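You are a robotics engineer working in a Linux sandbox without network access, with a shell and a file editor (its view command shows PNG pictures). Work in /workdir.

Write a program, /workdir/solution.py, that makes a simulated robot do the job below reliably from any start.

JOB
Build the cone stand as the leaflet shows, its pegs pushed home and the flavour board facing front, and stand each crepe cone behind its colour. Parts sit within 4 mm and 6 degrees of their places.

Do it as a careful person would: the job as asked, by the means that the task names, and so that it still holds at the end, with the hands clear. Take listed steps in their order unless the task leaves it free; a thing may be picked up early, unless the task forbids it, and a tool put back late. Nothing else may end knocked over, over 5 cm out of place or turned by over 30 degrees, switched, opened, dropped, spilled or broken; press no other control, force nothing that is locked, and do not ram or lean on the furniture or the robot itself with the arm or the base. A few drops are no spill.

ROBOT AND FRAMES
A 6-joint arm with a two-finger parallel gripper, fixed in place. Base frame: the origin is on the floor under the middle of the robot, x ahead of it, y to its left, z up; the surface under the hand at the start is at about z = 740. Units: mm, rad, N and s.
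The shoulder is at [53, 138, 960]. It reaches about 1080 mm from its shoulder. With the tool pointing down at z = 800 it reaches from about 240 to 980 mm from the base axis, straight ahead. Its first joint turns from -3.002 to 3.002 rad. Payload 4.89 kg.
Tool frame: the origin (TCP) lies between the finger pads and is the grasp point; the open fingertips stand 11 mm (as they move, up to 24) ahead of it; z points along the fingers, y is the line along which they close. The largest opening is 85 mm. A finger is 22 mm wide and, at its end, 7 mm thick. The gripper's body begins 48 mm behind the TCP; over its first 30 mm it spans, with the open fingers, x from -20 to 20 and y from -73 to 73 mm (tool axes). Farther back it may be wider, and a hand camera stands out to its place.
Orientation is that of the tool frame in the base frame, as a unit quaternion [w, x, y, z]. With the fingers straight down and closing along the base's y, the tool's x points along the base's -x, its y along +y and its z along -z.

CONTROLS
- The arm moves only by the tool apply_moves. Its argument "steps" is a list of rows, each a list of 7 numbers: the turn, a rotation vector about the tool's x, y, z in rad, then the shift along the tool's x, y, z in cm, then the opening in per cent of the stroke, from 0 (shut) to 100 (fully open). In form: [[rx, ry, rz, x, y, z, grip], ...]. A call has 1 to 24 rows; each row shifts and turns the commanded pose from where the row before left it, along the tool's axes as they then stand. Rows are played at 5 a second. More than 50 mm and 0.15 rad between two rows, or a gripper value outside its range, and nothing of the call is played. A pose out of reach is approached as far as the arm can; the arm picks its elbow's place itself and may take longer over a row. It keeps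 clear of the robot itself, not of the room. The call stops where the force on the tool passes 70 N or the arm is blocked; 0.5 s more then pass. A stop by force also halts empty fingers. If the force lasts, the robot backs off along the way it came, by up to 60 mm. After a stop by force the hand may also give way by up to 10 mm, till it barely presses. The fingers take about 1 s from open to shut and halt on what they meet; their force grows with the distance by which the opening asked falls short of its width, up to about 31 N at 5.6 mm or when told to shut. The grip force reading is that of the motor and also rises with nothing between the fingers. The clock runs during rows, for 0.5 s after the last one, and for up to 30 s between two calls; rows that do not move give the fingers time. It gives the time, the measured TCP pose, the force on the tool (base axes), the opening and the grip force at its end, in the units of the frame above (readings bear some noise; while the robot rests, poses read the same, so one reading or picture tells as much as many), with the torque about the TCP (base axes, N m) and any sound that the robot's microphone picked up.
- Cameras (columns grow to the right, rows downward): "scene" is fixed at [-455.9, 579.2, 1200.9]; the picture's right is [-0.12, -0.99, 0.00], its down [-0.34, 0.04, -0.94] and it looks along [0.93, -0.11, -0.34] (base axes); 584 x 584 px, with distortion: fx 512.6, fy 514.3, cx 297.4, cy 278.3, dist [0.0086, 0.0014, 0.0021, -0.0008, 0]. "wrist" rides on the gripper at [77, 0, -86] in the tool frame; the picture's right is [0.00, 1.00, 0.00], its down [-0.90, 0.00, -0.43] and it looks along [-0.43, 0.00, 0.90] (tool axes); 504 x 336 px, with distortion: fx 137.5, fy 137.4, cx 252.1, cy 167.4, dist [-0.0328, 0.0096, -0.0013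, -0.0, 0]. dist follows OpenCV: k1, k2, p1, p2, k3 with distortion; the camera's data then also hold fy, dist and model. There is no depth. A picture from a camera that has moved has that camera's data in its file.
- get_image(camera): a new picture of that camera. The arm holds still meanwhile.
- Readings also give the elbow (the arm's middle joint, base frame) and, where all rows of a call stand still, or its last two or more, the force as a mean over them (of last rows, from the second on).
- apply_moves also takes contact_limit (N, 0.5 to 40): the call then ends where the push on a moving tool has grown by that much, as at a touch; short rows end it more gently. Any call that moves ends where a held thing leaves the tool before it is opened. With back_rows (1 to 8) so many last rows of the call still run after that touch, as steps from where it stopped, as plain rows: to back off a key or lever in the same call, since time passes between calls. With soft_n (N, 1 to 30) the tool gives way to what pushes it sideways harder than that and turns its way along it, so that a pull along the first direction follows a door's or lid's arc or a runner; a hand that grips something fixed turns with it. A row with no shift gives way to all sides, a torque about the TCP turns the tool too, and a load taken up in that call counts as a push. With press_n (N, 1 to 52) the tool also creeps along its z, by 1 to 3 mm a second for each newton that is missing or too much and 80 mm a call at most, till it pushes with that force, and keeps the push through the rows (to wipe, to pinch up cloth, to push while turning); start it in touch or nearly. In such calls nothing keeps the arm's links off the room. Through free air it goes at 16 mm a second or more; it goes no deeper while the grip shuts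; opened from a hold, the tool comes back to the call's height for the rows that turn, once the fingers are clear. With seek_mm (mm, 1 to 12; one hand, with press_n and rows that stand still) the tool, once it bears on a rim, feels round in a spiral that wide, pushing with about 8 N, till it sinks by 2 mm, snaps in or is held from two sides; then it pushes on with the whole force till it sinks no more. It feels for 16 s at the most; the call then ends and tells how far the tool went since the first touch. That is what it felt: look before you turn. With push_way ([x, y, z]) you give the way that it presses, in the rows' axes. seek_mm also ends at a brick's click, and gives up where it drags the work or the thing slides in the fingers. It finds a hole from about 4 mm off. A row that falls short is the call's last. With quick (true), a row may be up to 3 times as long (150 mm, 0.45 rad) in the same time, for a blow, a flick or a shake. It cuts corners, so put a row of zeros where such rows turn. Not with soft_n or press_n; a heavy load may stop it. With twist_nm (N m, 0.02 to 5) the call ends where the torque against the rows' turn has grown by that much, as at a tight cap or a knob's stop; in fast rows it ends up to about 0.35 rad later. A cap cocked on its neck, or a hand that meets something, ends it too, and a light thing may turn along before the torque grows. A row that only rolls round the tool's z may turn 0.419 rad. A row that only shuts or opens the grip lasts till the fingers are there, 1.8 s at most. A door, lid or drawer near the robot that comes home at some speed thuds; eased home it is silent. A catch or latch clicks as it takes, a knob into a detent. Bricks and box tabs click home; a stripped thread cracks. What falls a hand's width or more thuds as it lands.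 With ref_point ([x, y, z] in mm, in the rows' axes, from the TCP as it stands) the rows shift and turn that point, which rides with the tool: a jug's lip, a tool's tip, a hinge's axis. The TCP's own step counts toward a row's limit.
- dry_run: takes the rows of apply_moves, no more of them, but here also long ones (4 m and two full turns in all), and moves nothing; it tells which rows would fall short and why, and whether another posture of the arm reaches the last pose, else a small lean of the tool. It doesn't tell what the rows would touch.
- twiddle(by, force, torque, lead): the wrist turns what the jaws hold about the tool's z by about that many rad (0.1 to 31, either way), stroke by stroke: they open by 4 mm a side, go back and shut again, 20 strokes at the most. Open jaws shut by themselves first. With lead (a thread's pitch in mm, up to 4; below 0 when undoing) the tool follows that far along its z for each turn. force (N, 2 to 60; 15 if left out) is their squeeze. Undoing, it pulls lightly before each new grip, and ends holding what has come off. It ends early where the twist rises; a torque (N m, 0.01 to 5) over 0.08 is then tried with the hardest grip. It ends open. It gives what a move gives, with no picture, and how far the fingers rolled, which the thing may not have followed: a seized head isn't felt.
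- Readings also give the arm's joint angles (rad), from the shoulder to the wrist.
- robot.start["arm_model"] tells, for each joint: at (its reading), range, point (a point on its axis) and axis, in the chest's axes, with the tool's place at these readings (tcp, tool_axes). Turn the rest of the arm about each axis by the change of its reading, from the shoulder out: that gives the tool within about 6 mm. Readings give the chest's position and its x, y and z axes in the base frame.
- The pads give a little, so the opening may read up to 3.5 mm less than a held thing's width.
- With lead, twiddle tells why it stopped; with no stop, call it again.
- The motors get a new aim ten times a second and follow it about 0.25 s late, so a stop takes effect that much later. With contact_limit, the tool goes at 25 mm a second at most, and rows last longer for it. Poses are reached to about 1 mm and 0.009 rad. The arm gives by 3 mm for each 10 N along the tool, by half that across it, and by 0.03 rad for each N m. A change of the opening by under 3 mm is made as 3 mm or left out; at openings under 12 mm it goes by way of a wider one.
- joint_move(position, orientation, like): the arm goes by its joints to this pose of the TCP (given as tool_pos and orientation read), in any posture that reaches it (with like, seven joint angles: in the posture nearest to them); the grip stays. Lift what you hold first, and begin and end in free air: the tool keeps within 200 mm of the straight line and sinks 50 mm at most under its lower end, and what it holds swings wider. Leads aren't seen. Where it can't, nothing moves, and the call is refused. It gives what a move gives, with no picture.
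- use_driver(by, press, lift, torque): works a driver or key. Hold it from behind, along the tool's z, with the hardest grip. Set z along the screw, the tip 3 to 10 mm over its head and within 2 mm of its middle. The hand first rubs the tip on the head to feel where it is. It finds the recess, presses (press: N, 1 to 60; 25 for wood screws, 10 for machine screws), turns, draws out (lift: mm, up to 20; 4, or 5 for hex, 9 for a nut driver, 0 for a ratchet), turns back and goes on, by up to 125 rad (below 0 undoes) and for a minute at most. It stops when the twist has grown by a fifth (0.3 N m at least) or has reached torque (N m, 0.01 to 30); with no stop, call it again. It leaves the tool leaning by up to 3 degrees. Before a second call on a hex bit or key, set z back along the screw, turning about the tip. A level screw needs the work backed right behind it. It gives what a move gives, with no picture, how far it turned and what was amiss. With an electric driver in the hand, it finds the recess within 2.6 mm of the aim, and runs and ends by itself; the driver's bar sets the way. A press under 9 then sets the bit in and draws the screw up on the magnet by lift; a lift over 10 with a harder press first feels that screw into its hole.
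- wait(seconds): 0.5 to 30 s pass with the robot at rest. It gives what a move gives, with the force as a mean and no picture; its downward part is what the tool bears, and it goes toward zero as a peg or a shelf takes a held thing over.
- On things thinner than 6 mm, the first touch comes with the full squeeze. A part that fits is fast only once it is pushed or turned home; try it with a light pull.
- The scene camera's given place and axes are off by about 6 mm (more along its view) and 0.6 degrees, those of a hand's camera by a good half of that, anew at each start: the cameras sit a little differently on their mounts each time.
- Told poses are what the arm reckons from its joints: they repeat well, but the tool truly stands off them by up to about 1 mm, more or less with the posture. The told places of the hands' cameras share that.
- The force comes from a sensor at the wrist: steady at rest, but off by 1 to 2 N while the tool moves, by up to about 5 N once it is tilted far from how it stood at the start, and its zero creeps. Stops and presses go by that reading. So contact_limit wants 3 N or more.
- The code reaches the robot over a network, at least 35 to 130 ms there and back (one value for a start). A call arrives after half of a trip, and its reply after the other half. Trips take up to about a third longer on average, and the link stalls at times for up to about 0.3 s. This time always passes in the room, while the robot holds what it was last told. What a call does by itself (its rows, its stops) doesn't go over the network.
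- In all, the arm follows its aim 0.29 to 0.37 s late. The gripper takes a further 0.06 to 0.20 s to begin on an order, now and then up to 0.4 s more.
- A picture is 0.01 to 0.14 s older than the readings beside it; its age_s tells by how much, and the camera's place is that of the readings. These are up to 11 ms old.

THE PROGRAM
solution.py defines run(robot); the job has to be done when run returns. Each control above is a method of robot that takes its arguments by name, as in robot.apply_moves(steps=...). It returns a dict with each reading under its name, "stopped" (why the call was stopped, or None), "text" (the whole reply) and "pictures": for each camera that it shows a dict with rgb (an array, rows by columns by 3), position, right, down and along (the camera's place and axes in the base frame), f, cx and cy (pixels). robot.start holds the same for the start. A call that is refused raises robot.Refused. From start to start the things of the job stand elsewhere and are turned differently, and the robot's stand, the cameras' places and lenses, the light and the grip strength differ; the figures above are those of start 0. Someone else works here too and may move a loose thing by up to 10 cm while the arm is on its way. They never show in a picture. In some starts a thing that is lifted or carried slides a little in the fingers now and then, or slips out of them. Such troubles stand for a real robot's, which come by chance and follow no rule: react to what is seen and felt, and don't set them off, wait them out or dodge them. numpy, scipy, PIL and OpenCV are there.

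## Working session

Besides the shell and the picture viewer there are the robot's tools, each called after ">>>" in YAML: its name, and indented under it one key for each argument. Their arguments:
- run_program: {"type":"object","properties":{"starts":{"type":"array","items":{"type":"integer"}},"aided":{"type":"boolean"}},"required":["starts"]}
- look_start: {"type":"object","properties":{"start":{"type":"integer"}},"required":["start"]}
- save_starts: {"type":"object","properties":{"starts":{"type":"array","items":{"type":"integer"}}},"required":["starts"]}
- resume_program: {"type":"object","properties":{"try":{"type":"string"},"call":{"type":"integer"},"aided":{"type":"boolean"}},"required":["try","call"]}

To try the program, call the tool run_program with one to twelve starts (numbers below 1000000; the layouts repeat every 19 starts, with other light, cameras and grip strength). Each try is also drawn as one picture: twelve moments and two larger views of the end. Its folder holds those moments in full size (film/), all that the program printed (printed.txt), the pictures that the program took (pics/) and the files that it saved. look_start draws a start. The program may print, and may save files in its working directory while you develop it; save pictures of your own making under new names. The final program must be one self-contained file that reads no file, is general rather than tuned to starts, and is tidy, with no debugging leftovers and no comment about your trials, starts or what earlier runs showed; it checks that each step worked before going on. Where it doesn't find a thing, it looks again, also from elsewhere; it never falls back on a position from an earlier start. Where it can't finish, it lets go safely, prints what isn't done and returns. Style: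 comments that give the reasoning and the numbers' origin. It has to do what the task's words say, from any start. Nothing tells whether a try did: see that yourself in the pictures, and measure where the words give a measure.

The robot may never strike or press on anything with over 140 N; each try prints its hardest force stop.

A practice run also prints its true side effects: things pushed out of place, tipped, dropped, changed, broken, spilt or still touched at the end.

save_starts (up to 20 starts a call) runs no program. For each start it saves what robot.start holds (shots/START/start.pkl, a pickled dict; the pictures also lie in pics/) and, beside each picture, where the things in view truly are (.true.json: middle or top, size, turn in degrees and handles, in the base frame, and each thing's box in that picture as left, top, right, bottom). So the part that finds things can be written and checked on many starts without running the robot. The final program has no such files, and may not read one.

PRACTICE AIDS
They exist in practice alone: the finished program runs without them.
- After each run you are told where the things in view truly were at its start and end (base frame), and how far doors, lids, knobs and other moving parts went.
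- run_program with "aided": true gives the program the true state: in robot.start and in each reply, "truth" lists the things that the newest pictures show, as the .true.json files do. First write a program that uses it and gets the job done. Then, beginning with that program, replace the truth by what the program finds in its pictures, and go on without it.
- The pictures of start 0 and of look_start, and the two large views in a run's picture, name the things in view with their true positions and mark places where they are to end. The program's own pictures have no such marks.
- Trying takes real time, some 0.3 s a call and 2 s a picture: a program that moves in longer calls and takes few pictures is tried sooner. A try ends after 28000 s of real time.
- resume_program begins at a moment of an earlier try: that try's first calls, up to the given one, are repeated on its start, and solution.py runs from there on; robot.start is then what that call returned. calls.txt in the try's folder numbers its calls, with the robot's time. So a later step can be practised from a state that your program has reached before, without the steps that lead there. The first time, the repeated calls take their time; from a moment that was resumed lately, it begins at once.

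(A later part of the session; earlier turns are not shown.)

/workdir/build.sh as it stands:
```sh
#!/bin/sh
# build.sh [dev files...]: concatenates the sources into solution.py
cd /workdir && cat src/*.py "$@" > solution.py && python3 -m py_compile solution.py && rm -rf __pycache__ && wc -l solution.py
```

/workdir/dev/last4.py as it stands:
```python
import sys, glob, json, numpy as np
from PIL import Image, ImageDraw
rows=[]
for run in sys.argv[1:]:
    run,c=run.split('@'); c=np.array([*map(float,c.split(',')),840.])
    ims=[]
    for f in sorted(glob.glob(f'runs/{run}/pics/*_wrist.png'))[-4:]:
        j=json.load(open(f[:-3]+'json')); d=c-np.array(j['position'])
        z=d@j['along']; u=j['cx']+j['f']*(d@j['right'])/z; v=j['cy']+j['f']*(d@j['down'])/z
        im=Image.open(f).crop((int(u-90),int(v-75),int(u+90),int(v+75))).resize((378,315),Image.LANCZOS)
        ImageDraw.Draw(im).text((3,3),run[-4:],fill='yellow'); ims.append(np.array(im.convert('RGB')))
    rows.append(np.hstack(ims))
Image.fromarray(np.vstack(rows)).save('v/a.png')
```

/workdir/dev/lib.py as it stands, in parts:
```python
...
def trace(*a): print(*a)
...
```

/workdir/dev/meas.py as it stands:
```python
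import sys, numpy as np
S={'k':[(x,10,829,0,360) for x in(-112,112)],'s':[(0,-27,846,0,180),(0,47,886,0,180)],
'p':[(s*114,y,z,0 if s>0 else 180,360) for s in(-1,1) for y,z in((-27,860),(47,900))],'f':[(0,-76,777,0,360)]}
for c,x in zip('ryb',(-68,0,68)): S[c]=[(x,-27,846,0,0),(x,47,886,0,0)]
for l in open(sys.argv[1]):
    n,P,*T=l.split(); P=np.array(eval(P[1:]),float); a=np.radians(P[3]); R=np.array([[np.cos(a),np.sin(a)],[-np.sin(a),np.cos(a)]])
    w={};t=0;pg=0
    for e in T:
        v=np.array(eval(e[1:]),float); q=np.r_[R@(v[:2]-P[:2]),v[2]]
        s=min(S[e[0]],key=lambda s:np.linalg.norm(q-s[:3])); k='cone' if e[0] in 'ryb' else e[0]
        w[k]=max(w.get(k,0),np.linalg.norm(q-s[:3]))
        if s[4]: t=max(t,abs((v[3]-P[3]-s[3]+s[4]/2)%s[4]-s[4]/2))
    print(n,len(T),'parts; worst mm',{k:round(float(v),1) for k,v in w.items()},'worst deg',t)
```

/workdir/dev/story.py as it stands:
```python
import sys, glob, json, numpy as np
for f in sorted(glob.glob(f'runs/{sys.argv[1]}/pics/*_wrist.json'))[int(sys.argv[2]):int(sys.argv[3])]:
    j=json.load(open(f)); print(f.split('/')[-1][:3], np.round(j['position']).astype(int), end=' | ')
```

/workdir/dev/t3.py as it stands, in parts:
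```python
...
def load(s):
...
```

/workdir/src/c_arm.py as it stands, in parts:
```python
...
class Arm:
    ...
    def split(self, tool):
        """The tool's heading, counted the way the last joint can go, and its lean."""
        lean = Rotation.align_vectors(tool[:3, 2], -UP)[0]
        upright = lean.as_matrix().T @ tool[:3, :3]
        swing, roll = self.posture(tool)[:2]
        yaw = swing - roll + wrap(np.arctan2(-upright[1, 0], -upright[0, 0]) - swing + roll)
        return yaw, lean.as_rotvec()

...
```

```bash
cd /workdir && ls runs/052_start1006/pics | head -8 | tr '\n' ' '; cat runs/052_start1006/pics/002_wrist.json | tr -d ' \n' | head -c 700; echo; for r in 1005 1006 1010; do echo; echo == $r; python3 dev/story.py 052_start$r 11 400 | sed 's/ \+/ /g; s/\[ /[/g' | cut -c1-6000; done
```

```text
000_scene.json 000_scene.png 000_wrist.json 000_wrist.png 002_wrist.json 002_wrist.png 005_wrist.json 005_wrist.png {"position":[551.2,56.2,1186.6],"right":[-0.0993,0.9951,-0.004],"down":[0.9005,0.0916,0.4251],"along":[0.4235,0.0386,-0.9051],"f":137.5,"cx":252.1,"cy":167.4,"fy":137.4,"dist":[-0.0328,0.0096,-0.0013,-0.0,0],"model":"radial","age_s":0.038}

== 1005
027 [634 548 1082] | 030 [588 646 1013] | 032 [587 646 942] | 038 [565 661 937] | 042 [720 354 973] | 044 [720 354 933] | 062 [734 334 954] | 068 [292 833 1013] | 070 [292 832 942] | 076 [315 817 937] | 080 [454 734 972] | 082 [455 734 933] | 099 [441 755 951] | 105 [653 259 933] | 107 [653 260 863] | 113 [636 423 1100] | 116 [492 356 1100] | 118 [552 208 1100] | 120 [702 265 1100] | 124 [625 466 1021] | 126 [474 418 1021] | 128 [515 264 1021] | 131 [671 300 1020] | 136 [520 416 933] | 138 [519 416 862] | 143 [518 416 878] | 147 [499 576 1032] | 149 [500 576 993] | 158 [541 611 974] | 161 [543 607 972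] | 166 [544 607 1008] | 172 [402 528 933] | 174 [400 528 863] | 180 [400 527 877] | 184 [639 670 1072] | 186 [650 680 1031] | 195 [602 653 1013] | 198 [605 647 1011] | 204 [605 648 1048] | 209 [685 210 944] | 211 [688 208 874] | 216 [685 209 890] | 220 [580 244 886] | 230 [714 382 1101] | 232 [555 379 1100] | 234 [554 219 1100] | 236 [714 212 1100] | 241 [716 381 908] | 245 [556 379 897] | 249 [553 220 898] | 253 [712 210 897] | 258 [600 348 942] | 260 [601 348 873] | 265 [601 348 882] | 268 [632 478 1019] | 270 [632 478 979] | 284 [593 400 997] | 296 [272 716 945] | 298 [271 715 875] | 303 [270 715 883] | 306 [543 608 1018] | 308 [542 608 978] | 322 [455 597 997] | 334 [728 244 945] | 336 [729 244 875] | 341 [728 244 882] | 344 [695 521 1057] | 346 [694 521 1018] | 359 [653 443 1036] | 371 [121 808 945] | 373 [119 805 875] | 378 [120 805 883] | 381 [516 776 1057] | 383 [516 777 1018] | 396 [517 640 1037] | 407 [242 936 970] | 409 [209 786 971] | 411 [382 741 971] | 413 [425 884 970] | 415 [311 740 991] | 418 [311 738 921] | 423 [275 757 927] | 429 [512 615 1085] | 431 [512 614 1044] | 440 [472 586 972] | 442 [471 586 932] | 454 [510 613 1084] | 456 [511 614 1043] | 465 [473 586 972] | 467 [472 586 932] | 484 [511 612 1084] | 486 [512 613 1044] | 495 [473 586 971] | 497 [473 586 932] | 517 [511 613 1084] | 519 [512 614 1043] | 528 [473 585 972] | 530 [473 585 933] | 546 [453 449 977] | 562 [856 481 1040] | 564 [714 392 1040] | 566 [805 234 1041] | 568 [947 312 1041] | 572 [800 402 1068] | 574 [801 403 998] | 583 [801 403 1019] | 587 [604 650 1135] | 589 [604 650 1095] | 591 [604 650 1031] | 596 [601 653 1096] | 599 [770 388 1058] | 601 [770 386 988] | 613 [777 386 1009] | 617 [554 705 1125] | 619 [559 712 1084] | 621 [560 712 1021] | 626 [554 721 1085] | 629 [729 410 1068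] | 631 [730 410 998] | 636 [730 410 1018] | 641 [641 595 1131] | 643 [641 596 1092] | 645 [640 595 1029] | 650 [640 599 1094] | 653 [803 263 1066] | 655 [802 264 998] | 664 [802 264 1019] | 668 [522 499 1095] | 670 [522 499 1054] | 672 [522 498 991] | 678 [520 496 1052] | 682 [818 318 1046] | 684 [818 319 975] | 693 [833 323 997] | 697 [458 616 1072] | 699 [457 616 1032] | 701 [458 615 969] | 706 [435 619 1027] | 710 [738 447 1068] | 712 [736 446 997] | 722 [735 445 1018] | 728 [612 409 1095] | 730 [612 410 1054] | 732 [611 409 991] | 737 [611 407 1055] | 741 [614 674 1141] | 743 [494 570 1140] | 745 [596 445 1140] | 747 [722 541 1140] | 

== 1006
027 [548 448 1082] | 032 [314 666 1093] | 034 [313 666 1023] | 041 [314 666 1030] | 045 [588 465 1066] | 047 [587 465 1025] | 065 [587 466 1053] | 069 [266 694 1093] | 071 [266 694 1023] | 077 [267 695 1030] | 080 [444 638 1066] | 083 [443 638 1026] | 099 [445 639 1052] | 105 [376 363 933] | 108 [376 363 863] | 113 [376 364 878] | 118 [419 467 1033] | 120 [418 468 993] | 129 [457 505 974] | 133 [462 502 972] | 139 [460 502 1008] | 145 [591 139 933] | 147 [592 140 863] | 152 [593 140 878] | 157 [557 586 1072] | 159 [557 586 1032] | 168 [515 552 1014] | 172 [515 551 1011] | 177 [517 550 1048] | 182 [594 98 913] | 184 [593 100 843] | 189 [598 103 858] | 198 [538 576 1140] | 200 [415 474 1140] | 203 [513 348 1140] | 205 [642 440 1140] | 208 [626 279 1100] | 211 [466 276 1100] | 213 [463 115 1100] | 215 [622 106 1100] | 220 [622 266 897] | 224 [463 285 896] | 226 [438 127 896] | 228 [595 96 896] | 232 [556 152 969] | 234 [556 150 898] | 239 [544 171 910] | 243 [445 108 810] | 254 [638 264 1101] | 256 [481 285 1101] | 258 [454 128 1100] | 260 [610 95 1100] | 265 [594 298 908] | 267 [444 244 908] | 269 [492 92 907] | 271 [645 135 907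] | 275 [582 155 965] | 277 [581 154 895] | 282 [570 168 910] | 286 [470 286 809] | 296 [589 301 1100] | 298 [443 239 1100] | 300 [500 88 1100] | 302 [651 140 1100] | 306 [606 291 896] | 311 [449 258 896] | 313 [479 100 896] | 317 [636 124 897] | 320 [606 125 945] | 322 [605 124 874] | 327 [606 125 883] | 333 [531 577 1140] | 335 [414 469 1140] | 337 [519 348 1140] | 339 [644 448 1140] | 342 [609 292 1101] | 345 [452 262 1101] | 347 [476 104 1101] | 349 [634 122 1101] | 353 [568 317 897] | 357 [425 248 897] | 359 [490 102 897] | 364 [637 162 897] | 366 [593 140 944] | 368 [595 143 874] | 373 [594 142 883] | 376 [658 266 1019] | 378 [658 266 979] | 388 [527 303 997] | 399 [123 654 944] | 401 [123 655 874] | 406 [125 653 883] | 409 [359 623 1019] | 411 [359 622 980] | 425 [374 486 996] | 436 [711 112 944] | 439 [712 114 874] | 444 [714 114 883] | 447 [617 432 1059] | 449 [616 432 1020] | 456 [584 350 1037] | 468 [43 624 944] | 470 [44 625 874] | 475 [44 626 883] | 478 [514 551 1060] | 480 [513 552 1021] | 492 [430 534 1038] | 504 [261 899 969] | 506 [216 726 970] | 508 [387 672 970] | 510 [447 842 969] | 512 [345 681 990] | 514 [346 681 920] | 519 [307 690 927] | 524 [427 509 1084] | 526 [427 509 1044] | 535 [390 478 972] | 537 [390 478 932] | 545 [426 509 1084] | 547 [426 509 1044] | 556 [391 479 973] | 558 [391 480 932] | 574 [384 340 976] | 591 [874 329 1041] | 593 [695 347 1040] | 596 [669 169 1040] | 598 [846 137 1041] | 601 [738 288 1066] | 603 [733 287 997] | 612 [732 286 1019] | 616 [516 552 1137] | 618 [516 551 1097] | 620 [516 552 1034] | 625 [514 554 1096] | 628 [776 350 1067] | 631 [776 351 998] | 640 [773 349 1019] | 644 [472 604 1137] | 646 [471 603 1096] | 648 [472 604 1033] | 653 [471 605 1098] | 656 [661 298 1068] | 658 [660 296 998] | 667 [661 297 1018] |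 672 [559 499 1136] | 674 [558 500 1096] | 676 [559 500 1032] | 681 [558 500 1096] | 684 [742 152 1067] | 686 [740 153 998] | 695 [741 152 1019] | 699 [449 392 1096] | 701 [448 392 1055] | 703 [449 392 992] | 708 [446 392 1056] | 713 [839 309 1068] | 715 [836 309 998] | 724 [833 308 1019] | 728 [385 502 1096] | 730 [385 503 1054] | 732 [386 502 992] | 737 [382 503 1052] | 741 [671 327 1067] | 743 [671 328 997] | 754 [669 328 1019] | 761 [545 312 1096] | 763 [545 313 1055] | 765 [546 313 993] | 770 [545 310 1056] | 774 [522 576 1141] | 776 [415 459 1141] | 778 [528 347 1140] | 780 [644 456 1140] | 

== 1010
027 [536 350 1082] | 031 [346 600 1093] | 033 [347 600 1024] | 040 [346 599 1030] | 045 [462 364 1066] | 047 [462 364 1027] | 060 [462 364 1066] | 062 [461 362 1032] | 064 [460 364 1032] | 067 [463 362 1032] | 083 [460 362 1060] | 086 [305 639 1093] | 089 [308 640 1022] | 094 [308 641 1029] | 099 [608 195 1064] | 102 [609 194 1025] | 113 [608 193 1064] | 115 [608 194 1025] | 132 [608 194 1052] | 136 [251 414 932] | 139 [252 415 862] | 144 [252 414 878] | 149 [630 365 1031] | 152 [632 364 993] | 161 [594 324 972] | 164 [591 328 972] | 170 [591 330 1008] | 174 [595 79 932] | 176 [595 78 862] | 182 [595 79 878] | 185 [494 244 1072] | 188 [495 244 1033] | 197 [538 277 1014] | 200 [535 280 1012] | 206 [535 281 1049] | 210 [124 584 944] | 212 [131 588 874] | 218 [129 586 883] | 222 [386 563 1018] | 224 [387 563 979] | 238 [405 427 997] | 251 [662 -20 912] | 253 [662 -20 842] | 258 [663 -15 858] | 262 [483 109 855] | 272 [666 201 1101] | 274 [507 190 1100] | 276 [514 30 1101] | 278 [674 31 1101] | 283 [682 184 907] | 287 [526 206 916] | 291 [497 49 896] | 293 [653 15 896] | 296 [589 22 944] | 298 [589 22 874] | 303 [589 22 882] | 307 [692 211 1019] | 309 [693 212 978] | 323 [559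 247 996] | 335 [127 457 944] | 337 [124 458 874] | 342 [122 458 883] | 347 [331 514 1060] | 349 [331 515 1020] | 357 [348 379 1037] | 368 [517 31 945] | 370 [514 28 874] | 375 [515 30 883] | 381 [537 280 1058] | 383 [534 278 1019] | 395 [506 196 1036] | 407 [340 833 970] | 409 [212 708 971] | 411 [333 573 970] | 413 [470 690 970] | 415 [260 632 992] | 417 [260 632 921] | 422 [247 670 927] | 426 [623 324 1084] | 428 [623 323 1044] | 437 [659 356 972] | 439 [660 356 932] | 450 [624 323 1084] | 452 [623 324 1044] | 462 [658 358 972] | 464 [658 358 933] | 479 [624 326 1084] | 481 [622 326 1043] | 491 [658 358 972] | 493 [659 358 933] | 512 [624 326 1085] | 514 [622 325 1044] | 524 [658 358 972] | 526 [659 358 932] | 542 [547 393 977] | 560 [901 228 1040] | 562 [726 269 1040] | 564 [680 94 1039] | 566 [852 42 1040] | 568 [688 132 1066] | 570 [687 132 997] | 582 [688 132 1020] | 586 [442 274 1136] | 588 [440 274 1096] | 590 [441 275 1033] | 595 [439 272 1094] | 598 [802 256 1069] | 600 [802 255 998] | 612 [801 256 1019] | 617 [582 227 1135] | 619 [581 228 1095] | 621 [581 227 1032] | 626 [583 225 1095] | 629 [637 183 1068] | 631 [639 183 998] | 640 [638 184 1019] | 647 [490 331 1135] | 649 [490 332 1096] | 651 [490 332 1032] | 656 [492 331 1095] | 659 [738 74 1067] | 661 [738 74 998] | 670 [738 74 1019] | 676 [584 453 1096] | 678 [584 451 1055] | 681 [585 451 992] | 686 [586 454 1055] | 690 [855 202 1067] | 692 [855 201 998] | 701 [850 200 1019] | 708 [665 331 1094] | 710 [664 330 1054] | 712 [665 330 992] | 718 [666 331 1052] | 723 [750 309 1067] | 725 [752 309 998] | 734 [755 311 1019] | 738 [501 518 1094] | 740 [501 518 1054] | 742 [500 519 991] | 747 [501 520 1054] | 750 [531 483 1141] | 752 [407 385 1140] | 754 [502 255 1140] | 757 [633 346 1140] | 
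```

```bash
cd /workdir && cp solution.py old/final_052.py && cp -r src old/052 && ./build.sh dev/hook.py
```

```text
2463 solution.py
```

>>> run_program:
  starts: [1005,1006,1010]
  aided: true

```text
start 1005: the program ran to its end; ended at 1173 s after 644 calls; force stops 0; side effects: none; picture: runs/053_start1005/film.png
truly, at the start (base frame, mm): stand plinth middle [610.0, 559.0, 753.0], turned -55.0 degrees; stand cheek middle [436.0, 783.0, 825.0], turned -32.0 degrees; stand cheek middle [483.0, 754.0, 825.0], turned -32.0 degrees; cone shelf middle [341.0, 573.0, 746.0], turned 143.0 degrees; locking peg middle [212.0, 700.0, 748.0], turned -166.0 degrees; locking peg middle [722.0, 277.0, 748.0], turned -36.0 degrees; red crepe cone middle [863.0, 389.0, 814.0], turned -37.0 degrees; yellow crepe cone middle [877.0, 284.0, 814.0], turned -37.0 degrees; brown crepe cone middle [759.0, 372.0, 814.0], turned -37.0 degrees; cone shelf middle [598.0, 314.0, 746.0], turned -45.0 degrees; locking peg middle [209.0, 779.0, 748.0], turned 163.0 degrees; locking peg middle [744.0, 184.0, 748.0], turned -78.0 degrees; red crepe cone middle [923.0, 345.0, 814.0], turned -37.0 degrees; yellow crepe cone middle [818.0, 328.0, 814.0], turned -37.0 degrees; brown crepe cone middle [804.0, 433.0, 814.0], turned -37.0 degrees; flavour board middle [318.0, 848.0, 773.0], turned 65.0 degrees
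truly, at the end (base frame, mm): stand plinth middle [610.0, 559.0, 753.0], turned -55.0 degrees; stand cheek middle [554.0, 656.0, 829.0], turned -55.0 degrees; stand cheek middle [682.0, 472.0, 829.0], turned -55.0 degrees; cone shelf middle [648.0, 585.0, 886.0], turned -55.0 degrees; locking peg middle [522.0, 638.0, 860.0], turned 125.0 degrees; locking peg middle [653.0, 448.0, 860.0], turned -55.0 degrees; red crepe cone middle [610.0, 641.0, 886.0], turned -92.0 degrees; yellow crepe cone middle [588.0, 543.0, 846.0], turned -11.0 degrees; brown crepe cone middle [627.0, 487.0, 846.0], turned 116.0 degrees; cone shelf middle [588.0, 543.0, 846.0], turned 125.0 degrees; locking peg middle [583.0, 679.0, 900.0], turned 125.0 degrees; locking peg middle [714.0, 490.0, 900.0], turned -55.0 degrees; red crepe cone middle [549.0, 599.0, 846.0], turned -62.0 degrees; yellow crepe cone middle [648.0, 585.0, 886.0], turned -19.0 degrees; brown crepe cone middle [687.0, 529.0, 886.0], turned -106.0 degrees; flavour board middle [548.0, 516.0, 777.0], turned -55.0 degrees
The stand is built and filled.
built 15 cpu 183 seen 15 worst shelf 1.1 cheek 1.1 board 0.6 peg 2.5 cone 1.7 tilt 0 yrbyrb

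start 1006: the program ran to its end; ended at 1202 s after 601 calls; force stops 0; side effects: none; picture: runs/053_start1006/film.png
truly, at the start (base frame, mm): stand plinth middle [531.0, 461.0, 753.0], turned -50.0 degrees; stand cheek middle [313.0, 622.0, 825.0], turned -32.0 degrees; stand cheek middle [360.0, 592.0, 825.0], turned -32.0 degrees; cone shelf middle [326.0, 419.0, 746.0], turned -48.0 degrees; locking peg middle [103.0, 647.0, 748.0], turned 20.0 degrees; locking peg middle [732.0, 52.0, 748.0], turned -73.0 degrees; red crepe cone middle [798.0, 275.0, 814.0], turned -34.0 degrees; yellow crepe cone middle [817.0, 171.0, 814.0], turned -34.0 degrees; brown crepe cone middle [694.0, 253.0, 814.0], turned -34.0 degrees; cone shelf middle [536.0, 189.0, 746.0], turned -41.0 degrees; locking peg middle [195.0, 711.0, 748.0], turned -141.0 degrees; locking peg middle [684.0, 173.0, 748.0], turned 136.0 degrees; red crepe cone middle [859.0, 234.0, 814.0], turned -34.0 degrees; yellow crepe cone middle [756.0, 212.0, 814.0], turned -34.0 degrees; brown crepe cone middle [736.0, 317.0, 814.0], turned -34.0 degrees; flavour board middle [331.0, 788.0, 773.0], turned 77.0 degrees
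truly, at the end (base frame, mm): stand plinth middle [531.0, 461.0, 753.0], turned -50.0 degrees; stand cheek middle [467.0, 553.0, 829.0], turned -50.0 degrees; stand cheek middle [610.0, 381.0, 829.0], turned -50.0 degrees; cone shelf middle [510.0, 443.0, 846.0], turned 130.0 degrees; locking peg middle [493.0, 579.0, 900.0], turned 131.0 degrees; locking peg middle [640.0, 402.0, 900.0], turned -50.0 degrees; red crepe cone middle [523.0, 543.0, 886.0], turned -16.0 degrees; yellow crepe cone middle [510.0, 443.0, 846.0], turned -5.0 degrees; brown crepe cone middle [554.0, 391.0, 846.0], turned 124.0 degrees; cone shelf middle [566.0, 491.0, 886.0], turned -50.0 degrees; locking peg middle [436.0, 531.0, 860.0], turned 130.0 degrees; locking peg middle [584.0, 355.0, 860.0], turned -50.0 degrees; red crepe cone middle [467.0, 495.0, 846.0], turned 37.0 degrees; yellow crepe cone middle [566.0, 491.0, 886.0], turned -11.0 degrees; brown crepe cone middle [610.0, 438.0, 886.0], turned -103.0 degrees; flavour board middle [473.0, 413.0, 777.0], turned -50.0 degrees
The stand is built and filled.
built 15 cpu 224 seen 15 worst shelf 1.1 cheek 0.9 board 0.9 peg 1.8 cone 1.7 tilt 0 yrbyrb TROUBLE shelf the shelf is no longer where it was [535.2 189.4 776.5]

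start 1010: the program ran to its end; ended at 1218 s after 441 calls; force stops 0; side effects: none; picture: runs/053_start1010/film.png
truly, at the start (base frame, mm): stand plinth middle [517.0, 368.0, 753.0], turned 131.0 degrees; stand cheek middle [333.0, 558.0, 825.0], turned -47.0 degrees; stand cheek middle [371.0, 517.0, 825.0], turned -47.0 degrees; cone shelf middle [307.0, 361.0, 746.0], turned -43.0 degrees; locking peg middle [85.0, 541.0, 748.0], turned -69.0 degrees; locking peg middle [570.0, 6.0, 748.0], turned -23.0 degrees; red crepe cone middle [819.0, 180.0, 814.0], turned -48.0 degrees; yellow crepe cone middle [813.0, 74.0, 814.0], turned -48.0 degrees; brown crepe cone middle [713.0, 183.0, 814.0], turned -48.0 degrees; cone shelf middle [537.0, 129.0, 746.0], turned -43.0 degrees; locking peg middle [193.0, 523.0, 748.0], turned 135.0 degrees; locking peg middle [681.0, 93.0, 748.0], turned -17.0 degrees; red crepe cone middle [869.0, 126.0, 814.0], turned -48.0 degrees; yellow crepe cone middle [763.0, 129.0, 814.0], turned -48.0 degrees; brown crepe cone middle [769.0, 235.0, 814.0], turned -48.0 degrees; flavour board middle [342.0, 703.0, 773.0], turned 19.0 degrees
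truly, at the end (base frame, mm): stand plinth middle [517.0, 368.0, 753.0], turned 131.0 degrees; stand cheek middle [583.0, 277.0, 829.0], turned 131.0 degrees; stand cheek middle [436.0, 446.0, 829.0], turned 131.0 degrees; cone shelf middle [606.0, 445.0, 760.0], turned -47.0 degrees; locking peg middle [85.0, 541.0, 748.0], turned -69.0 degrees; locking peg middle [570.0, 6.0, 748.0], turned -23.0 degrees; red crepe cone middle [819.0, 180.0, 814.0], turned -48.0 degrees; yellow crepe cone middle [813.0, 74.0, 814.0], turned -48.0 degrees; brown crepe cone middle [713.0, 183.0, 814.0], turned -48.0 degrees; cone shelf middle [537.0, 129.0, 746.0], turned -43.0 degrees; locking peg middle [193.0, 523.0, 748.0], turned 135.0 degrees; locking peg middle [681.0, 93.0, 748.0], turned -17.0 degrees; red crepe cone middle [869.0, 126.0, 814.0], turned -48.0 degrees; yellow crepe cone middle [763.0, 129.0, 814.0], turned -48.0 degrees; brown crepe cone middle [769.0, 235.0, 814.0], turned -48.0 degrees; flavour board middle [342.0, 703.0, 773.0], turned 19.0 degrees
Stopped early: the shelf could not be put in its place.
Not in place: shelf, shelf, peg, peg, peg, peg, board, cone, cone, cone, cone, cone, cone.
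built 2 cpu 461 seen 15 worst shelf 207.4 cheek 0.1 board 367.8 peg 296.3 cone 351.4 tilt 155 bbbbbb DROPPED shelf the part slipped out of the fingers [580.5 421.1 911.8]|TROUBLE shelf the fingers missed the shelf [634.3 424.5 780.6]|TROUBLE shelf the fingers missed the shelf [634.2 424.1 781.5]|TROUBLE shelf the fingers missed the shelf [633.6 423.4 781.3]|TROUBLE shelf the fingers missed the shelf [633.2 423.2 781.6]|TROUBLE shelf the fingers missed the shelf [632.7 422.9 781.3]|TROUBLE shelf the fingers missed the shelf [632.1 422.5 781.1]|TROUBLE shelf the fingers missed the shelf [632.7 42
```

```bash
cd /workdir && grep -n "DROPPED" runs/053_start1010/trace.txt | head -2; n=$(grep -n "DROPPED" runs/053_start1010/trace.txt | head -1 | cut -d: -f1); sed -n "$((n-8)),$((n+42))p" runs/053_start1010/trace.txt | cut -c1-230; sed -n 40,80p dev/lib.py; cat dev/q16.py
```

```text
80:DROPPED shelf the part slipped out of the fingers [580.5 421.1 911.8]
#23 spot shelf 0.93 [1.0 1.2 0.0]
#24 spot shelf 0.91 [0.198 -0.072 0.000]
gripped 56.10 20.90 [-1.5 -0.7 7.3]
lifted 56.10 [-0.3 0.1 -1.2]
#25 held 0.87 [-1.2 -0.5 0.2] [0.000 -0.001 -0.001] [-1.2 -0.5 0.9]
#26 held 0.88 [0.1 -0.0 5.0] [-0.000 0.002 -0.003] [-1.1 -0.5 5.9]
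stand 0.90 [-1.2 -0.4 1.1] -0.003
stopped stopped in row 3: the held thing left the tool; the commanded pose is now the measured one
DROPPED shelf the part slipped out of the fingers [580.5 421.1 911.8]
#27 #28 #29 #30 stand 0.92 [0.5 0.1 -0.4] 0.000
sits 0.92 0.92 [-0.229 0.148 -0.299] 0.004
sits 0.90 0.89 [0.210 -0.302 -0.270] 0.007
== point 3 shelf call 104 t 209.00
searching shelf [580.0 422.3 746.4]
#31 #32 #33 #34 stand 0.93 [-0.7 -0.1 0.1] -0.002
locate shelf [86.9 79.6 607.8 446.7 759.4 0.0 0.4 0.9] [85.2 78.8 608.0 447.0 760.3 0.0 0.4 0.9] [81.0 78.1 607.4 446.4 756.0 0.0 -0.1 1.0]
#35 #36 #37 #38 stand 0.92 [-0.196 0.162 0.246] -0.001
locate shelf [83.1 81.1 607.9 446.3 759.8 0.0 0.4 0.9] [67.6 90.2 595.7 435.2 763.1 -0.1 1.0 0.0] [67.4 90.2 595.8 435.1 763.5 0.1 -1.0 0.0]
found [607.9 446.3 759.8] [0.0 0.4 0.9] truth (607.00 446.00 760.00) 154
plan shelf 99.71 27.50 [0.2 0.0 -1.0] 4
#39 spot shelf 0.87 [-0.156 0.130 0.000]
#40 spot shelf 0.88 [0.195 0.226 0.000]
gripped 42.80 20.20 [-0.200 0.200 -0.100]
TROUBLE shelf the fingers missed the shelf [634.3 424.5 780.6]
== point 4 shelf call 132 t 298.60
searching shelf [607.9 446.6 759.8]
#41 #42 #43 #44 stand 0.93 [0.200 -0.056 -0.128] 0.000
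locate shelf [83.5 79.5 607.7 446.2 760.2 0.0 0.4 0.9] [82.4 79.4 608.1 446.6 760.3 -0.0 -0.3 0.9] [82.2 79.3 608.1 446.6 760.5 0.0 0.3 0.9]
#45 #46 #47 #48 stand 0.93 [-0.290 -0.105 -0.010] 0.000
locate shelf [88.0 79.0 607.6 446.2 760.3 0.0 0.4 0.9] [88.0 78.9 607.7 446.3 760.3 -0.0 -0.4 0.9] [81.9 77.9 607.0 446.4 757.9 0.0 -0.1 1.0]
found [607.6 446.2 760.3] [0.0 0.4 0.9] truth (607.00 446.00 760.00) 156
plan shelf 98.49 27.50 [0.1 0.0 -1.0] 4
#49 spot shelf 0.86 [-0.103 0.152 0.000]
#50 spot shelf 0.88 [0.035 0.084 0.000]
gripped 42.80 20.70 [-0.300 0.200 -0.200]
TROUBLE shelf the fingers missed the shelf [634.2 424.1 781.5]
== point 5 shelf call 161 t 382.40
searching shelf [607.5 446.5 760.3]
#51 #52 #53 #54 stand 0.93 [0.113 -0.099 0.338] 0.001
locate shelf [87.0 77.7 607.6 445.9 760.5 0.0 0.4 0.9] [86.8 77.6 607.7 445.9 760.6 0.0 0.4 0.9] [86.7 77.6 607.7 446.0 760.8 0.0 0.4 0.9]
#55 #56 #57 #58 stand 0.93 [-0.133 0.123 -0.270] 0.000
locate shelf [86.8 78.4 607.7 445.9 760.6 0.0 0.4 0.9] [85.3 78.6 607.8 446.0 760.5 0.0 0.4 0.9] [85.2 78.6 607.8 446.0 760.4 -0.0 -0.4 0.9]
found [607.7 445.9 760.6] [0.0 0.4 0.9] truth (607.00 446.00 760.00) 157
plan shelf 98.53 27.50 [0.2 0.0 -1.0] 4
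#59 spot shelf 0.85 [-0.105 0.213 0.000]
#60 spot shelf 0.86 [-0.290 0.172 0.000]
gripped 42.80 20.60 [-0.200 0.100 0.500]
TROUBLE shelf the fingers missed the shelf [633.6 423.4 781.3]
== point 6 shelf call 189 t 465.40
searching shelf [607.3 446.3 760.6]
#61 #62 #63 #64 stand 0.94 [0.154 -0.066 -0.091] 0.000
        for p in v.pixels(P): cv2.circle(im,tuple(np.round(p*F+(F-1)/2).astype(int)),1,col,-1)
    u=v.pixels(np.array([c]))[0].astype(int); x=np.clip(u[0]-w,0,504-2*w); y=np.clip(u[1]-h,0,336-2*h)
    return im[y*F:(y+2*h)*F,x*F:(x+2*w)*F]
def dots(v,t,others=()):
    m=match(v,t,others,1.5); return [(put(t.at,m[0]),(255,0,255))] if m else []
class Fake:
    Refused=KeyError
    def __init__(s,start): s.start=start
def replay(run,start=None):
    """A Job whose survey has been run on a log's first pictures."""
    L=Log(run); n=run.split('start')[1]
    job=Job(Fake(pickle.load(open(f'/workdir/shots/{int(n)%19}/start.pkl','rb'))))
    it=iter(range(999))
    def look_from(goal):
        p,r,_=L.d['views'][next(it)]; job.arm.reading=r; job.arm.aim=job.arm.at; return View(p,r,job.arm.mount)
    job.look_from=look_from
    job.survey(); return job,L
def _dec(x):
    if isinstance(x, tuple) and x and isinstance(x[0], str) and x[0] == 'T':
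        t = Thing(x[1]['name'], SH[x[2]], None); t.__dict__.update(x[1]); return t
    if isinstance(x, list): return [_dec(y) for y in x]
    return x
def job_at(run,k):
    L=Log(run); p=L.d['points'][k]; job=Job(Fake(p['start'])); a=job.arm
    a.mount=L.m; a.aim,a.opening,a.reading=p['aim'],p['opening'],p['reading']
    job.__dict__.update({k:_dec(v) for k,v in p['job'].items()})
    g=Ground.__new__(Ground); g.height=p['bare'][0]; g.bare=np.unpackbits(p['bare'][1]).reshape(600,600); axis=(np.arange(600)-299.5)*5
    g.grid=np.stack(np.meshgrid(axis,axis,[g.height],indexing='ij'),-1)[:,:,0]; job.ground=g
    return job,L,p['view']
exec(open('/workdir/dev/lib.py').read())
for a in sys.argv[1:]:
    r,k=a.split(':'); job,L,vi=job_at(r,int(k))
    job.arm.walls=job.ground.walls()
    th=[t for t in job.loose if not t.known][0]; step=job.open_steps()[0]
    v=L.d['views'][vi-1][2]; print([ (t['centre'],t['tilt'],t['yaw']) for t in v if th.name in t['name'] and norm(th.middle-t['centre'])<80])
    print(th.name,th.middle,th.at[2,:3],put(inv(job.plinth.at),th.middle)); t0=time.time(); th.known=True
    try: g=job.plan(th,STEPS[step][1]); print(g.width,g.widest,g.final, job.gaps(th.at@g.tool,g.width,g.opening,job.obstacles(th)))
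    except Trouble as e: print(e)
    print(time.time()-t0)
```

```bash
cd /workdir && ls runs/053_start1010/film; python3 - <<'EOF'
import pickle,numpy as np
L=pickle.load(open('/workdir/runs/053_start1010/log.pkl','rb')); V=L['views']; print(len(V))
last=None
for i,v in enumerate(V):
    s=[t for t in v[2] or [] if 'shelf' in t['name'] and t['centre'][1]>300]
    if s and s[0]!=last: print(i,s[0]); last=s[0]
EOF
```

```text
00_0s.png
01_25s.png
02_101s.png
03_129s.png
04_165s.png
05_209s.png
06_336s.png
07_455s.png
08_585s.png
09_753s.png
10_1037s.png
11_1218s.png
152
0 {'name': 'cone shelf', 'centre': [307.0, 361.0, 746.0], 'size': [290.0, 56.0, 12.0], 'yaw': -43.0, 'tilt': 0, 'foot_top_z': [740.0, 752.0]}
25 {'name': 'cone shelf', 'centre': [307.0, 363.0, 775.0], 'size': [290.0, 56.0, 12.0], 'yaw': -43.0, 'tilt': 0, 'foot_top_z': [769.0, 781.0]}
26 {'name': 'cone shelf', 'centre': [580.0, 422.0, 923.0], 'size': [290.0, 56.0, 12.0], 'yaw': -49.0, 'tilt': 0, 'foot_top_z': [917.0, 930.0]}
27 {'name': 'cone shelf', 'centre': [607.0, 446.0, 760.0], 'size': [290.0, 56.0, 12.0], 'yaw': -46.0, 'tilt': 154, 'foot_top_z': [740.0, 780.0]}
41 {'name': 'cone shelf', 'centre': [607.0, 446.0, 760.0], 'size': [290.0, 56.0, 12.0], 'yaw': -46.0, 'tilt': 156, 'foot_top_z': [740.0, 780.0]}
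51 {'name': 'cone shelf', 'centre': [607.0, 446.0, 760.0], 'size': [290.0, 56.0, 12.0], 'yaw': -46.0, 'tilt': 157, 'foot_top_z': [740.0, 781.0]}
61 {'name': 'cone shelf', 'centre': [606.0, 445.0, 761.0], 'size': [290.0, 56.0, 12.0], 'yaw': -46.0, 'tilt': 156, 'foot_top_z': [740.0, 781.0]}
81 {'name': 'cone shelf', 'centre': [605.0, 444.0, 761.0], 'size': [290.0, 56.0, 12.0], 'yaw': -46.0, 'tilt': 156, 'foot_top_z': [740.0, 782.0]}
91 {'name': 'cone shelf', 'centre': [606.0, 445.0, 760.0], 'size': [290.0, 56.0, 12.0], 'yaw': -47.0, 'tilt': 154, 'foot_top_z': [740.0, 780.0]}
101 {'name': 'cone shelf', 'centre': [606.0, 445.0, 760.0], 'size': [290.0, 56.0, 12.0], 'yaw': -47.0, 'tilt': 155, 'foot_top_z': [740.0, 780.0]}
111 {'name': 'cone shelf', 'centre': [605.0, 445.0, 760.0], 'size': [290.0, 56.0, 12.0], 'yaw': -47.0, 'tilt': 155, 'foot_top_z': [740.0, 780.0]}
121 {'name': 'cone shelf', 'centre': [606.0, 445.0, 760.0], 'size': [290.0, 56.0, 12.0], 'yaw': -47.0, 'tilt': 154, 'foot_top_z': [740.0, 780.0]}
142 {'name': 'cone shelf', 'centre': [606.0, 445.0, 760.0], 'size': [290.0, 56.0, 12.0], 'yaw': -47.0, 'tilt': 155, 'foot_top_z': [740.0, 780.0]}
```

```bash
cd /workdir && for r in 1005 1006; do n=$(grep -n "^felt" runs/053_start$r/trace.txt | head -1 | cut -d: -f1); m=$(grep -n "^board top" runs/053_start$r/trace.txt | tail -1 | cut -d: -f1); sed -n "$((n-2)),${m}p" runs/053_start$r/trace.txt | cut -c1-150; echo; done; sed -n 1,90p dev/hook.py
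```

```text
#81 #82 stand 0.93 [-0.223 -0.124 0.317] 0.000
#83 stand 0.94 [0.014 -0.114 0.067] 0.000
felt [-0.1 0.5 0.2] [0.0 0.1 1.4] [-0.020 -0.070 0.000]
#84 stand 0.92 [0.212 -0.466 0.407] 0.002
#85 stand 0.81 [-0.125 -0.415 0.191] -0.001
centred [-0.5 -0.3 -0.1] [-0.000 -0.004 -0.000]
poke False -5.20 [-1.0 0.2 1.0] [0.000 -0.110 -0.020]
#86 stand 0.93 [-0.1 1.0 -0.2] -0.002
#87 stand 0.94 [-0.008 -0.195 -0.327] 0.001
felt [0.271 0.199 -0.184] [-1.1 0.3 1.7] [0.010 -0.170 0.010]
#88 stand 0.92 [0.191 -0.133 0.389] 0.002
#89 stand 0.80 [-0.0 -0.5 0.1] -0.001
centred [-0.187 0.121 -0.057] [0.002 -0.003 -0.000]
poke False -7.00 [-0.400 0.100 0.000] [0.120 -0.060 -0.010]
centred [-0.4 -0.5 -0.8] [-0.001 -0.003 -0.003]
poke False -4.20 [-0.5 0.0 1.6] [0.130 0.010 -0.010]
#90 stand 0.94 [-0.2 0.8 -0.3] -0.001
#91 stand 0.94 [0.262 -0.158 -0.142] 0.000
felt [-0.6 0.6 -0.2] [-0.4 -0.3 1.9] [0.050 -0.110 0.000]
#92 stand 0.92 [-0.091 -0.091 0.412] 0.003
#93 stand 0.82 [0.2 -0.6 0.0] -0.002
centred [0.5 -0.8 0.1] [0.002 -0.002 0.000]
poke True -8.00 [0.7 1.1 3.3] [0.170 -0.040 -0.070]
wall -12.76 [12.5 0.7 21.1] [0.5 1.4 1.9] [0.250 -0.060 -0.040]
wall -2.50 [2.2 0.7 20.4] [1.1 1.2 0.9] [0.210 -0.030 -0.040]
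wall 0.24 [-0.5 0.9 19.9] [0.2 -1.2 0.4] [0.130 -0.160 -0.010]
poke True -4.00 [3.4 1.2 0.8] [-0.010 -0.070 -0.100]
in [-0.9 1.8 13.6] [3.4 1.2 0.8] [0.120 -0.230 -0.110]
#94 stand 0.98 [-0.1 1.1 -0.7] -0.001
board top 0.21 0.21

#91 #92 stand 0.93 [-0.4 -0.4 0.7] 0.000
#93 stand 0.94 [0.025 0.028 -0.160] 0.000
felt [0.143 -0.053 0.024] [0.0 -0.1 0.9] [0.140 -0.040 0.000]
#94 stand 0.93 [0.2 0.5 -0.6] 0.001
#95 stand 0.85 [-0.207 -0.013 0.103] -0.002
centred [0.6 0.8 -0.1] [-0.006 -0.002 -0.005]
poke True -9.00 [0.8 -0.6 0.5] [0.020 -0.040 0.000]
wall -1.47 [1.2 -0.5 20.5] [0.6 -1.2 -0.3] [0.140 -0.060 0.060]
poke True -4.90 [1.8 -0.3 0.5] [-0.010 -0.050 0.000]
in [0.9 0.8 13.1] [1.8 -0.3 0.5] [0.130 -0.110 0.060]
#96 stand 0.97 [0.271 0.137 -0.047] -0.000
board top -0.069 -0.069



# ---- development hooks (not part of the final program)
import pickle, time, traceback, base64
np.set_printoptions(suppress=True, precision=2, linewidth=200)
LOG = {'views': [], 'fits': [], 'points': [], 'text': []}
STATE = None; CALLS = [0]; JOB = []; EVENTS = []
def _f(x):
    if isinstance(x, (float, np.floating)): return '%.2f' % x if abs(x) > .1 else '%.3f' % x
    if isinstance(x, np.ndarray): return '[' + ' '.join(('%.1f' if abs(x).max() > .5 else '%.3f') % v for v in x.ravel()) + ']'
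    if isinstance(x, list): return '(' + ' '.join(map(_f, x)) + ')'
    return str(x)
def trace(*a):
    line = ' '.join(map(_f, a)); LOG['text'].append(line)
    if a[0].isupper(): EVENTS.append(line[:90])
class Proxy:
    def __init__(s, r): s.r = r; s.Refused = r.Refused; s.start = STATE['start'] if STATE else r.start
    def __getattr__(s, n):
        def f(**k):
            CALLS[0] += 1; r = getattr(s.r, n)(**k)
            for l in r['text'].split('\n'):
                if any(w in l for w in ('sound', 'click', 'thud')): trace('heard', l[:100])
            if r.get('stopped') and 'contact_limit' not in k: trace('stopped', r['stopped'][:100])
            return r
        return f
_look, _fit, _run = Arm.look, fit, run
_SH = {'plinth': PLINTH, 'cheek': CHEEK, 'shelf': SHELF, 'peg': PEG, 'board': BOARD, 'cone': CONE, 'rack': RACK, 'holder': HOLDER, 'tray': TRAY, 'leaflet': LEAFLET}
def _snap(ts): return [(t.name, t.at.copy(), t.sunk) for t in ts if t is not None]
def _plain(r): return {k: x for k, x in r.items() if k not in ('truth', 'pictures')}
def _enc(x):
    if isinstance(x, Thing): return ('T', {k: v for k, v in x.__dict__.items() if k != 'shape'}, [k for k, v in _SH.items() if v is x.shape][0])
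    if isinstance(x, list): return [_enc(y) for y in x]
    return None if isinstance(x, Grip) else x
def _dec(x):
    if isinstance(x, tuple) and x and isinstance(x[0], str) and x[0] == 'T':
        t = Thing(x[1]['name'], _SH[x[2] if len(x) > 2 else x[1]['name']], None); t.__dict__.update(x[1]); return t
    if isinstance(x, list): return [_dec(y) for y in x]
    return x
def ground_of(p):
    g = Ground.__new__(Ground); g.height = p['bare'][0]; g.bare = np.unpackbits(p['bare'][1]).reshape(600, 600); axis = (np.arange(600) - 299.5) * 5
    g.grid = np.stack(np.meshgrid(axis, axis, [g.height], indexing='ij'), -1)[:, :, 0]; return g
def checkpoint(job, tag):
    a = job.arm
    LOG['points'].append(dict(tag=tag, call=CALLS[0], view=len(LOG['views']), start=_plain(a.robot.start), mount=dict(a.mount.__dict__), aim=a.aim, opening=a.opening, reading=_plain(a.reading),
                              job={k: _enc(v) for k, v in job.__dict__.items() if k not in ('arm', '_again', 'ground', 'layovers')}, bare=job.ground and (job.ground.height, np.packbits(job.ground.bare))))
    trace('== point', len(LOG['points']) - 1, tag, 'call', CALLS[0], 't', a.reading['time_s'])
_survey, _do, _init, _search = Job.survey, Job.attempt, Job.__init__, Job.search
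def __init__(self, robot):
    _init(self, robot); JOB.append(self)
    if STATE:
        a = self.arm; a.mount.__dict__.update(STATE['mount']); a.aim, a.opening, a.reading = STATE['aim'], STATE['opening'], STATE['reading']
        self.__dict__.update({k: _dec(v) for k, v in STATE['job'].items()}); CALLS[0] = STATE['call']; self.ground = ground_of(STATE)
def survey(self, *a):
    if not STATE or hasattr(self, '_again'): _survey(self, *a)
    self._again = 1
def do(self, step):
    checkpoint(self, STEPS[step][0]); return _do(self, step)
def search(self, thing):
    trace('searching', thing.name, thing.middle); _search(self, thing)
    T = [t for t in LOG['views'][-1][2] or [] if thing.name in t['name'] and (thing.name != 'cone' or 'crepe' in t['name'])]
    if T: t = min(T, key=lambda t: norm(thing.middle - t['centre'])); trace('found', thing.middle, thing.at[2, :3], 'truth', t['centre'], t['tilt'])
Job.__init__, Job.survey, Job.attempt, Job.search = __init__, survey, do, search
def look(self):
    r = self.robot.get_image(camera='wrist')
    v = View(r['pictures']['wrist'], self.reading, self.mount); v.index = len(LOG['views'])
    LOG['views'].append((r['pictures']['wrist'], _plain(self.reading), r.get('truth')))
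    LOG['mount'] = self.mount
    trace('#%d' % v.index)
    return v
Arm.look = look
def fit(group, views, others=(), leeway=ON_TABLE, reaches=COARSE, frame=None):
    a = _snap(group); q = _fit(group, views, others, leeway, reaches, frame)
    LOG['fits'].append(dict(views=[v.index for v in views], start=a, end=_snap(group), others=_snap(others), leeway=leeway, reaches=reaches, frame=frame, q=q))
    return q
def run(robot):
    t0 = time.process_time()
    try: _run(Proxy(robot))
    except Exception: trace('crash', traceback.format_exc()); print(traceback.format_exc()[-300:])
    finally:
        if JOB and JOB[0].plinth: checkpoint(JOB[0], 'end')
        if 'mount' in LOG: LOG['mount'] = dict(LOG['mount'].__dict__)
        pickle.dump(LOG, open('log.pkl', 'wb'))
        open('trace.txt', 'w').write(''.join(l + (' ' if l[0] == '#' else '\n') for l in LOG['text']))
        print('built', len(JOB[0].built), 'cpu %.0f' % (time.process_time() - t0), verdict() if LOG['views'] else '', '|'.join(EVENTS)[:500])
Arm.torque = property(lambda s: np.array(s.reading['torque']))
_poke = Job.poke
def poke(self, at, limit=4):
    arm = self.arm; torque, z = arm.torque, arm.at[2, 3]; free = _poke(self, at, limit)
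    trace("poke", free, arm.at[2, 3] - z, arm.force, arm.torque - torque); return free
Job.poke = poke
```

```bash
cd /workdir && python3 - <<'EOF'
import glob
S=(0, .8, -.8, 1.6, -1.6, 2.4, -2.4)
out=[];ch=[]
for f in sorted(glob.glob('runs/04[5-9]_*/trace.txt')+glob.glob('runs/05*/trace.txt')):
    L=open(f).read().split('\n'); cur=None; n=0; ys=[]
    for l in L:
        if '== point' in l: cur=l.split()[3] if l.startswith('==') else l[l.index('=='):].split()[3]; n=0
        if l.startswith('centred') or 'DIP STOPPED' in l: n+=1
        if l.startswith('wall') and n:
            (out if cur=='board' else ch).append((f[5:8]+f[14:-10],S[n-1] if n<8 else n)); n=0
print(out); 
from collections import Counter
print(Counter(o[1] for o in out),Counter(o[1] for o in ch))
EOF
```

```text
[('048300', 0), ('048301', 0), ('048302', 0.8), ('048303', 0), ('048304', 0), ('048306', 0.8), ('048307', 0), ('048308', 0), ('048309', 0), ('0490', 0.8), ('04911', 0.8), ('04917', 0), ('049303', -0.8), ('049305', 0), ('0500', 0), ('05011', -0.8), ('0503', 0), ('050302', 0.8), ('050303', 0), ('050304', 0), ('051305', 0), ('051310', 0.8), ('051311', 0.8), ('051312', -0.8), ('051313', 0), ('051314', 0), ('051315', 0), ('051316', -0.8), ('051317', 0), ('051318', 0.8), ('051319', 0), ('051320', 0), ('0531005', 1.6), ('0531006', 0)]
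Counter({0: 21, 0.8: 8, -0.8: 4, 1.6: 1}) Counter({0: 88, 0.8: 5, -0.8: 4, -1.6: 4})
```

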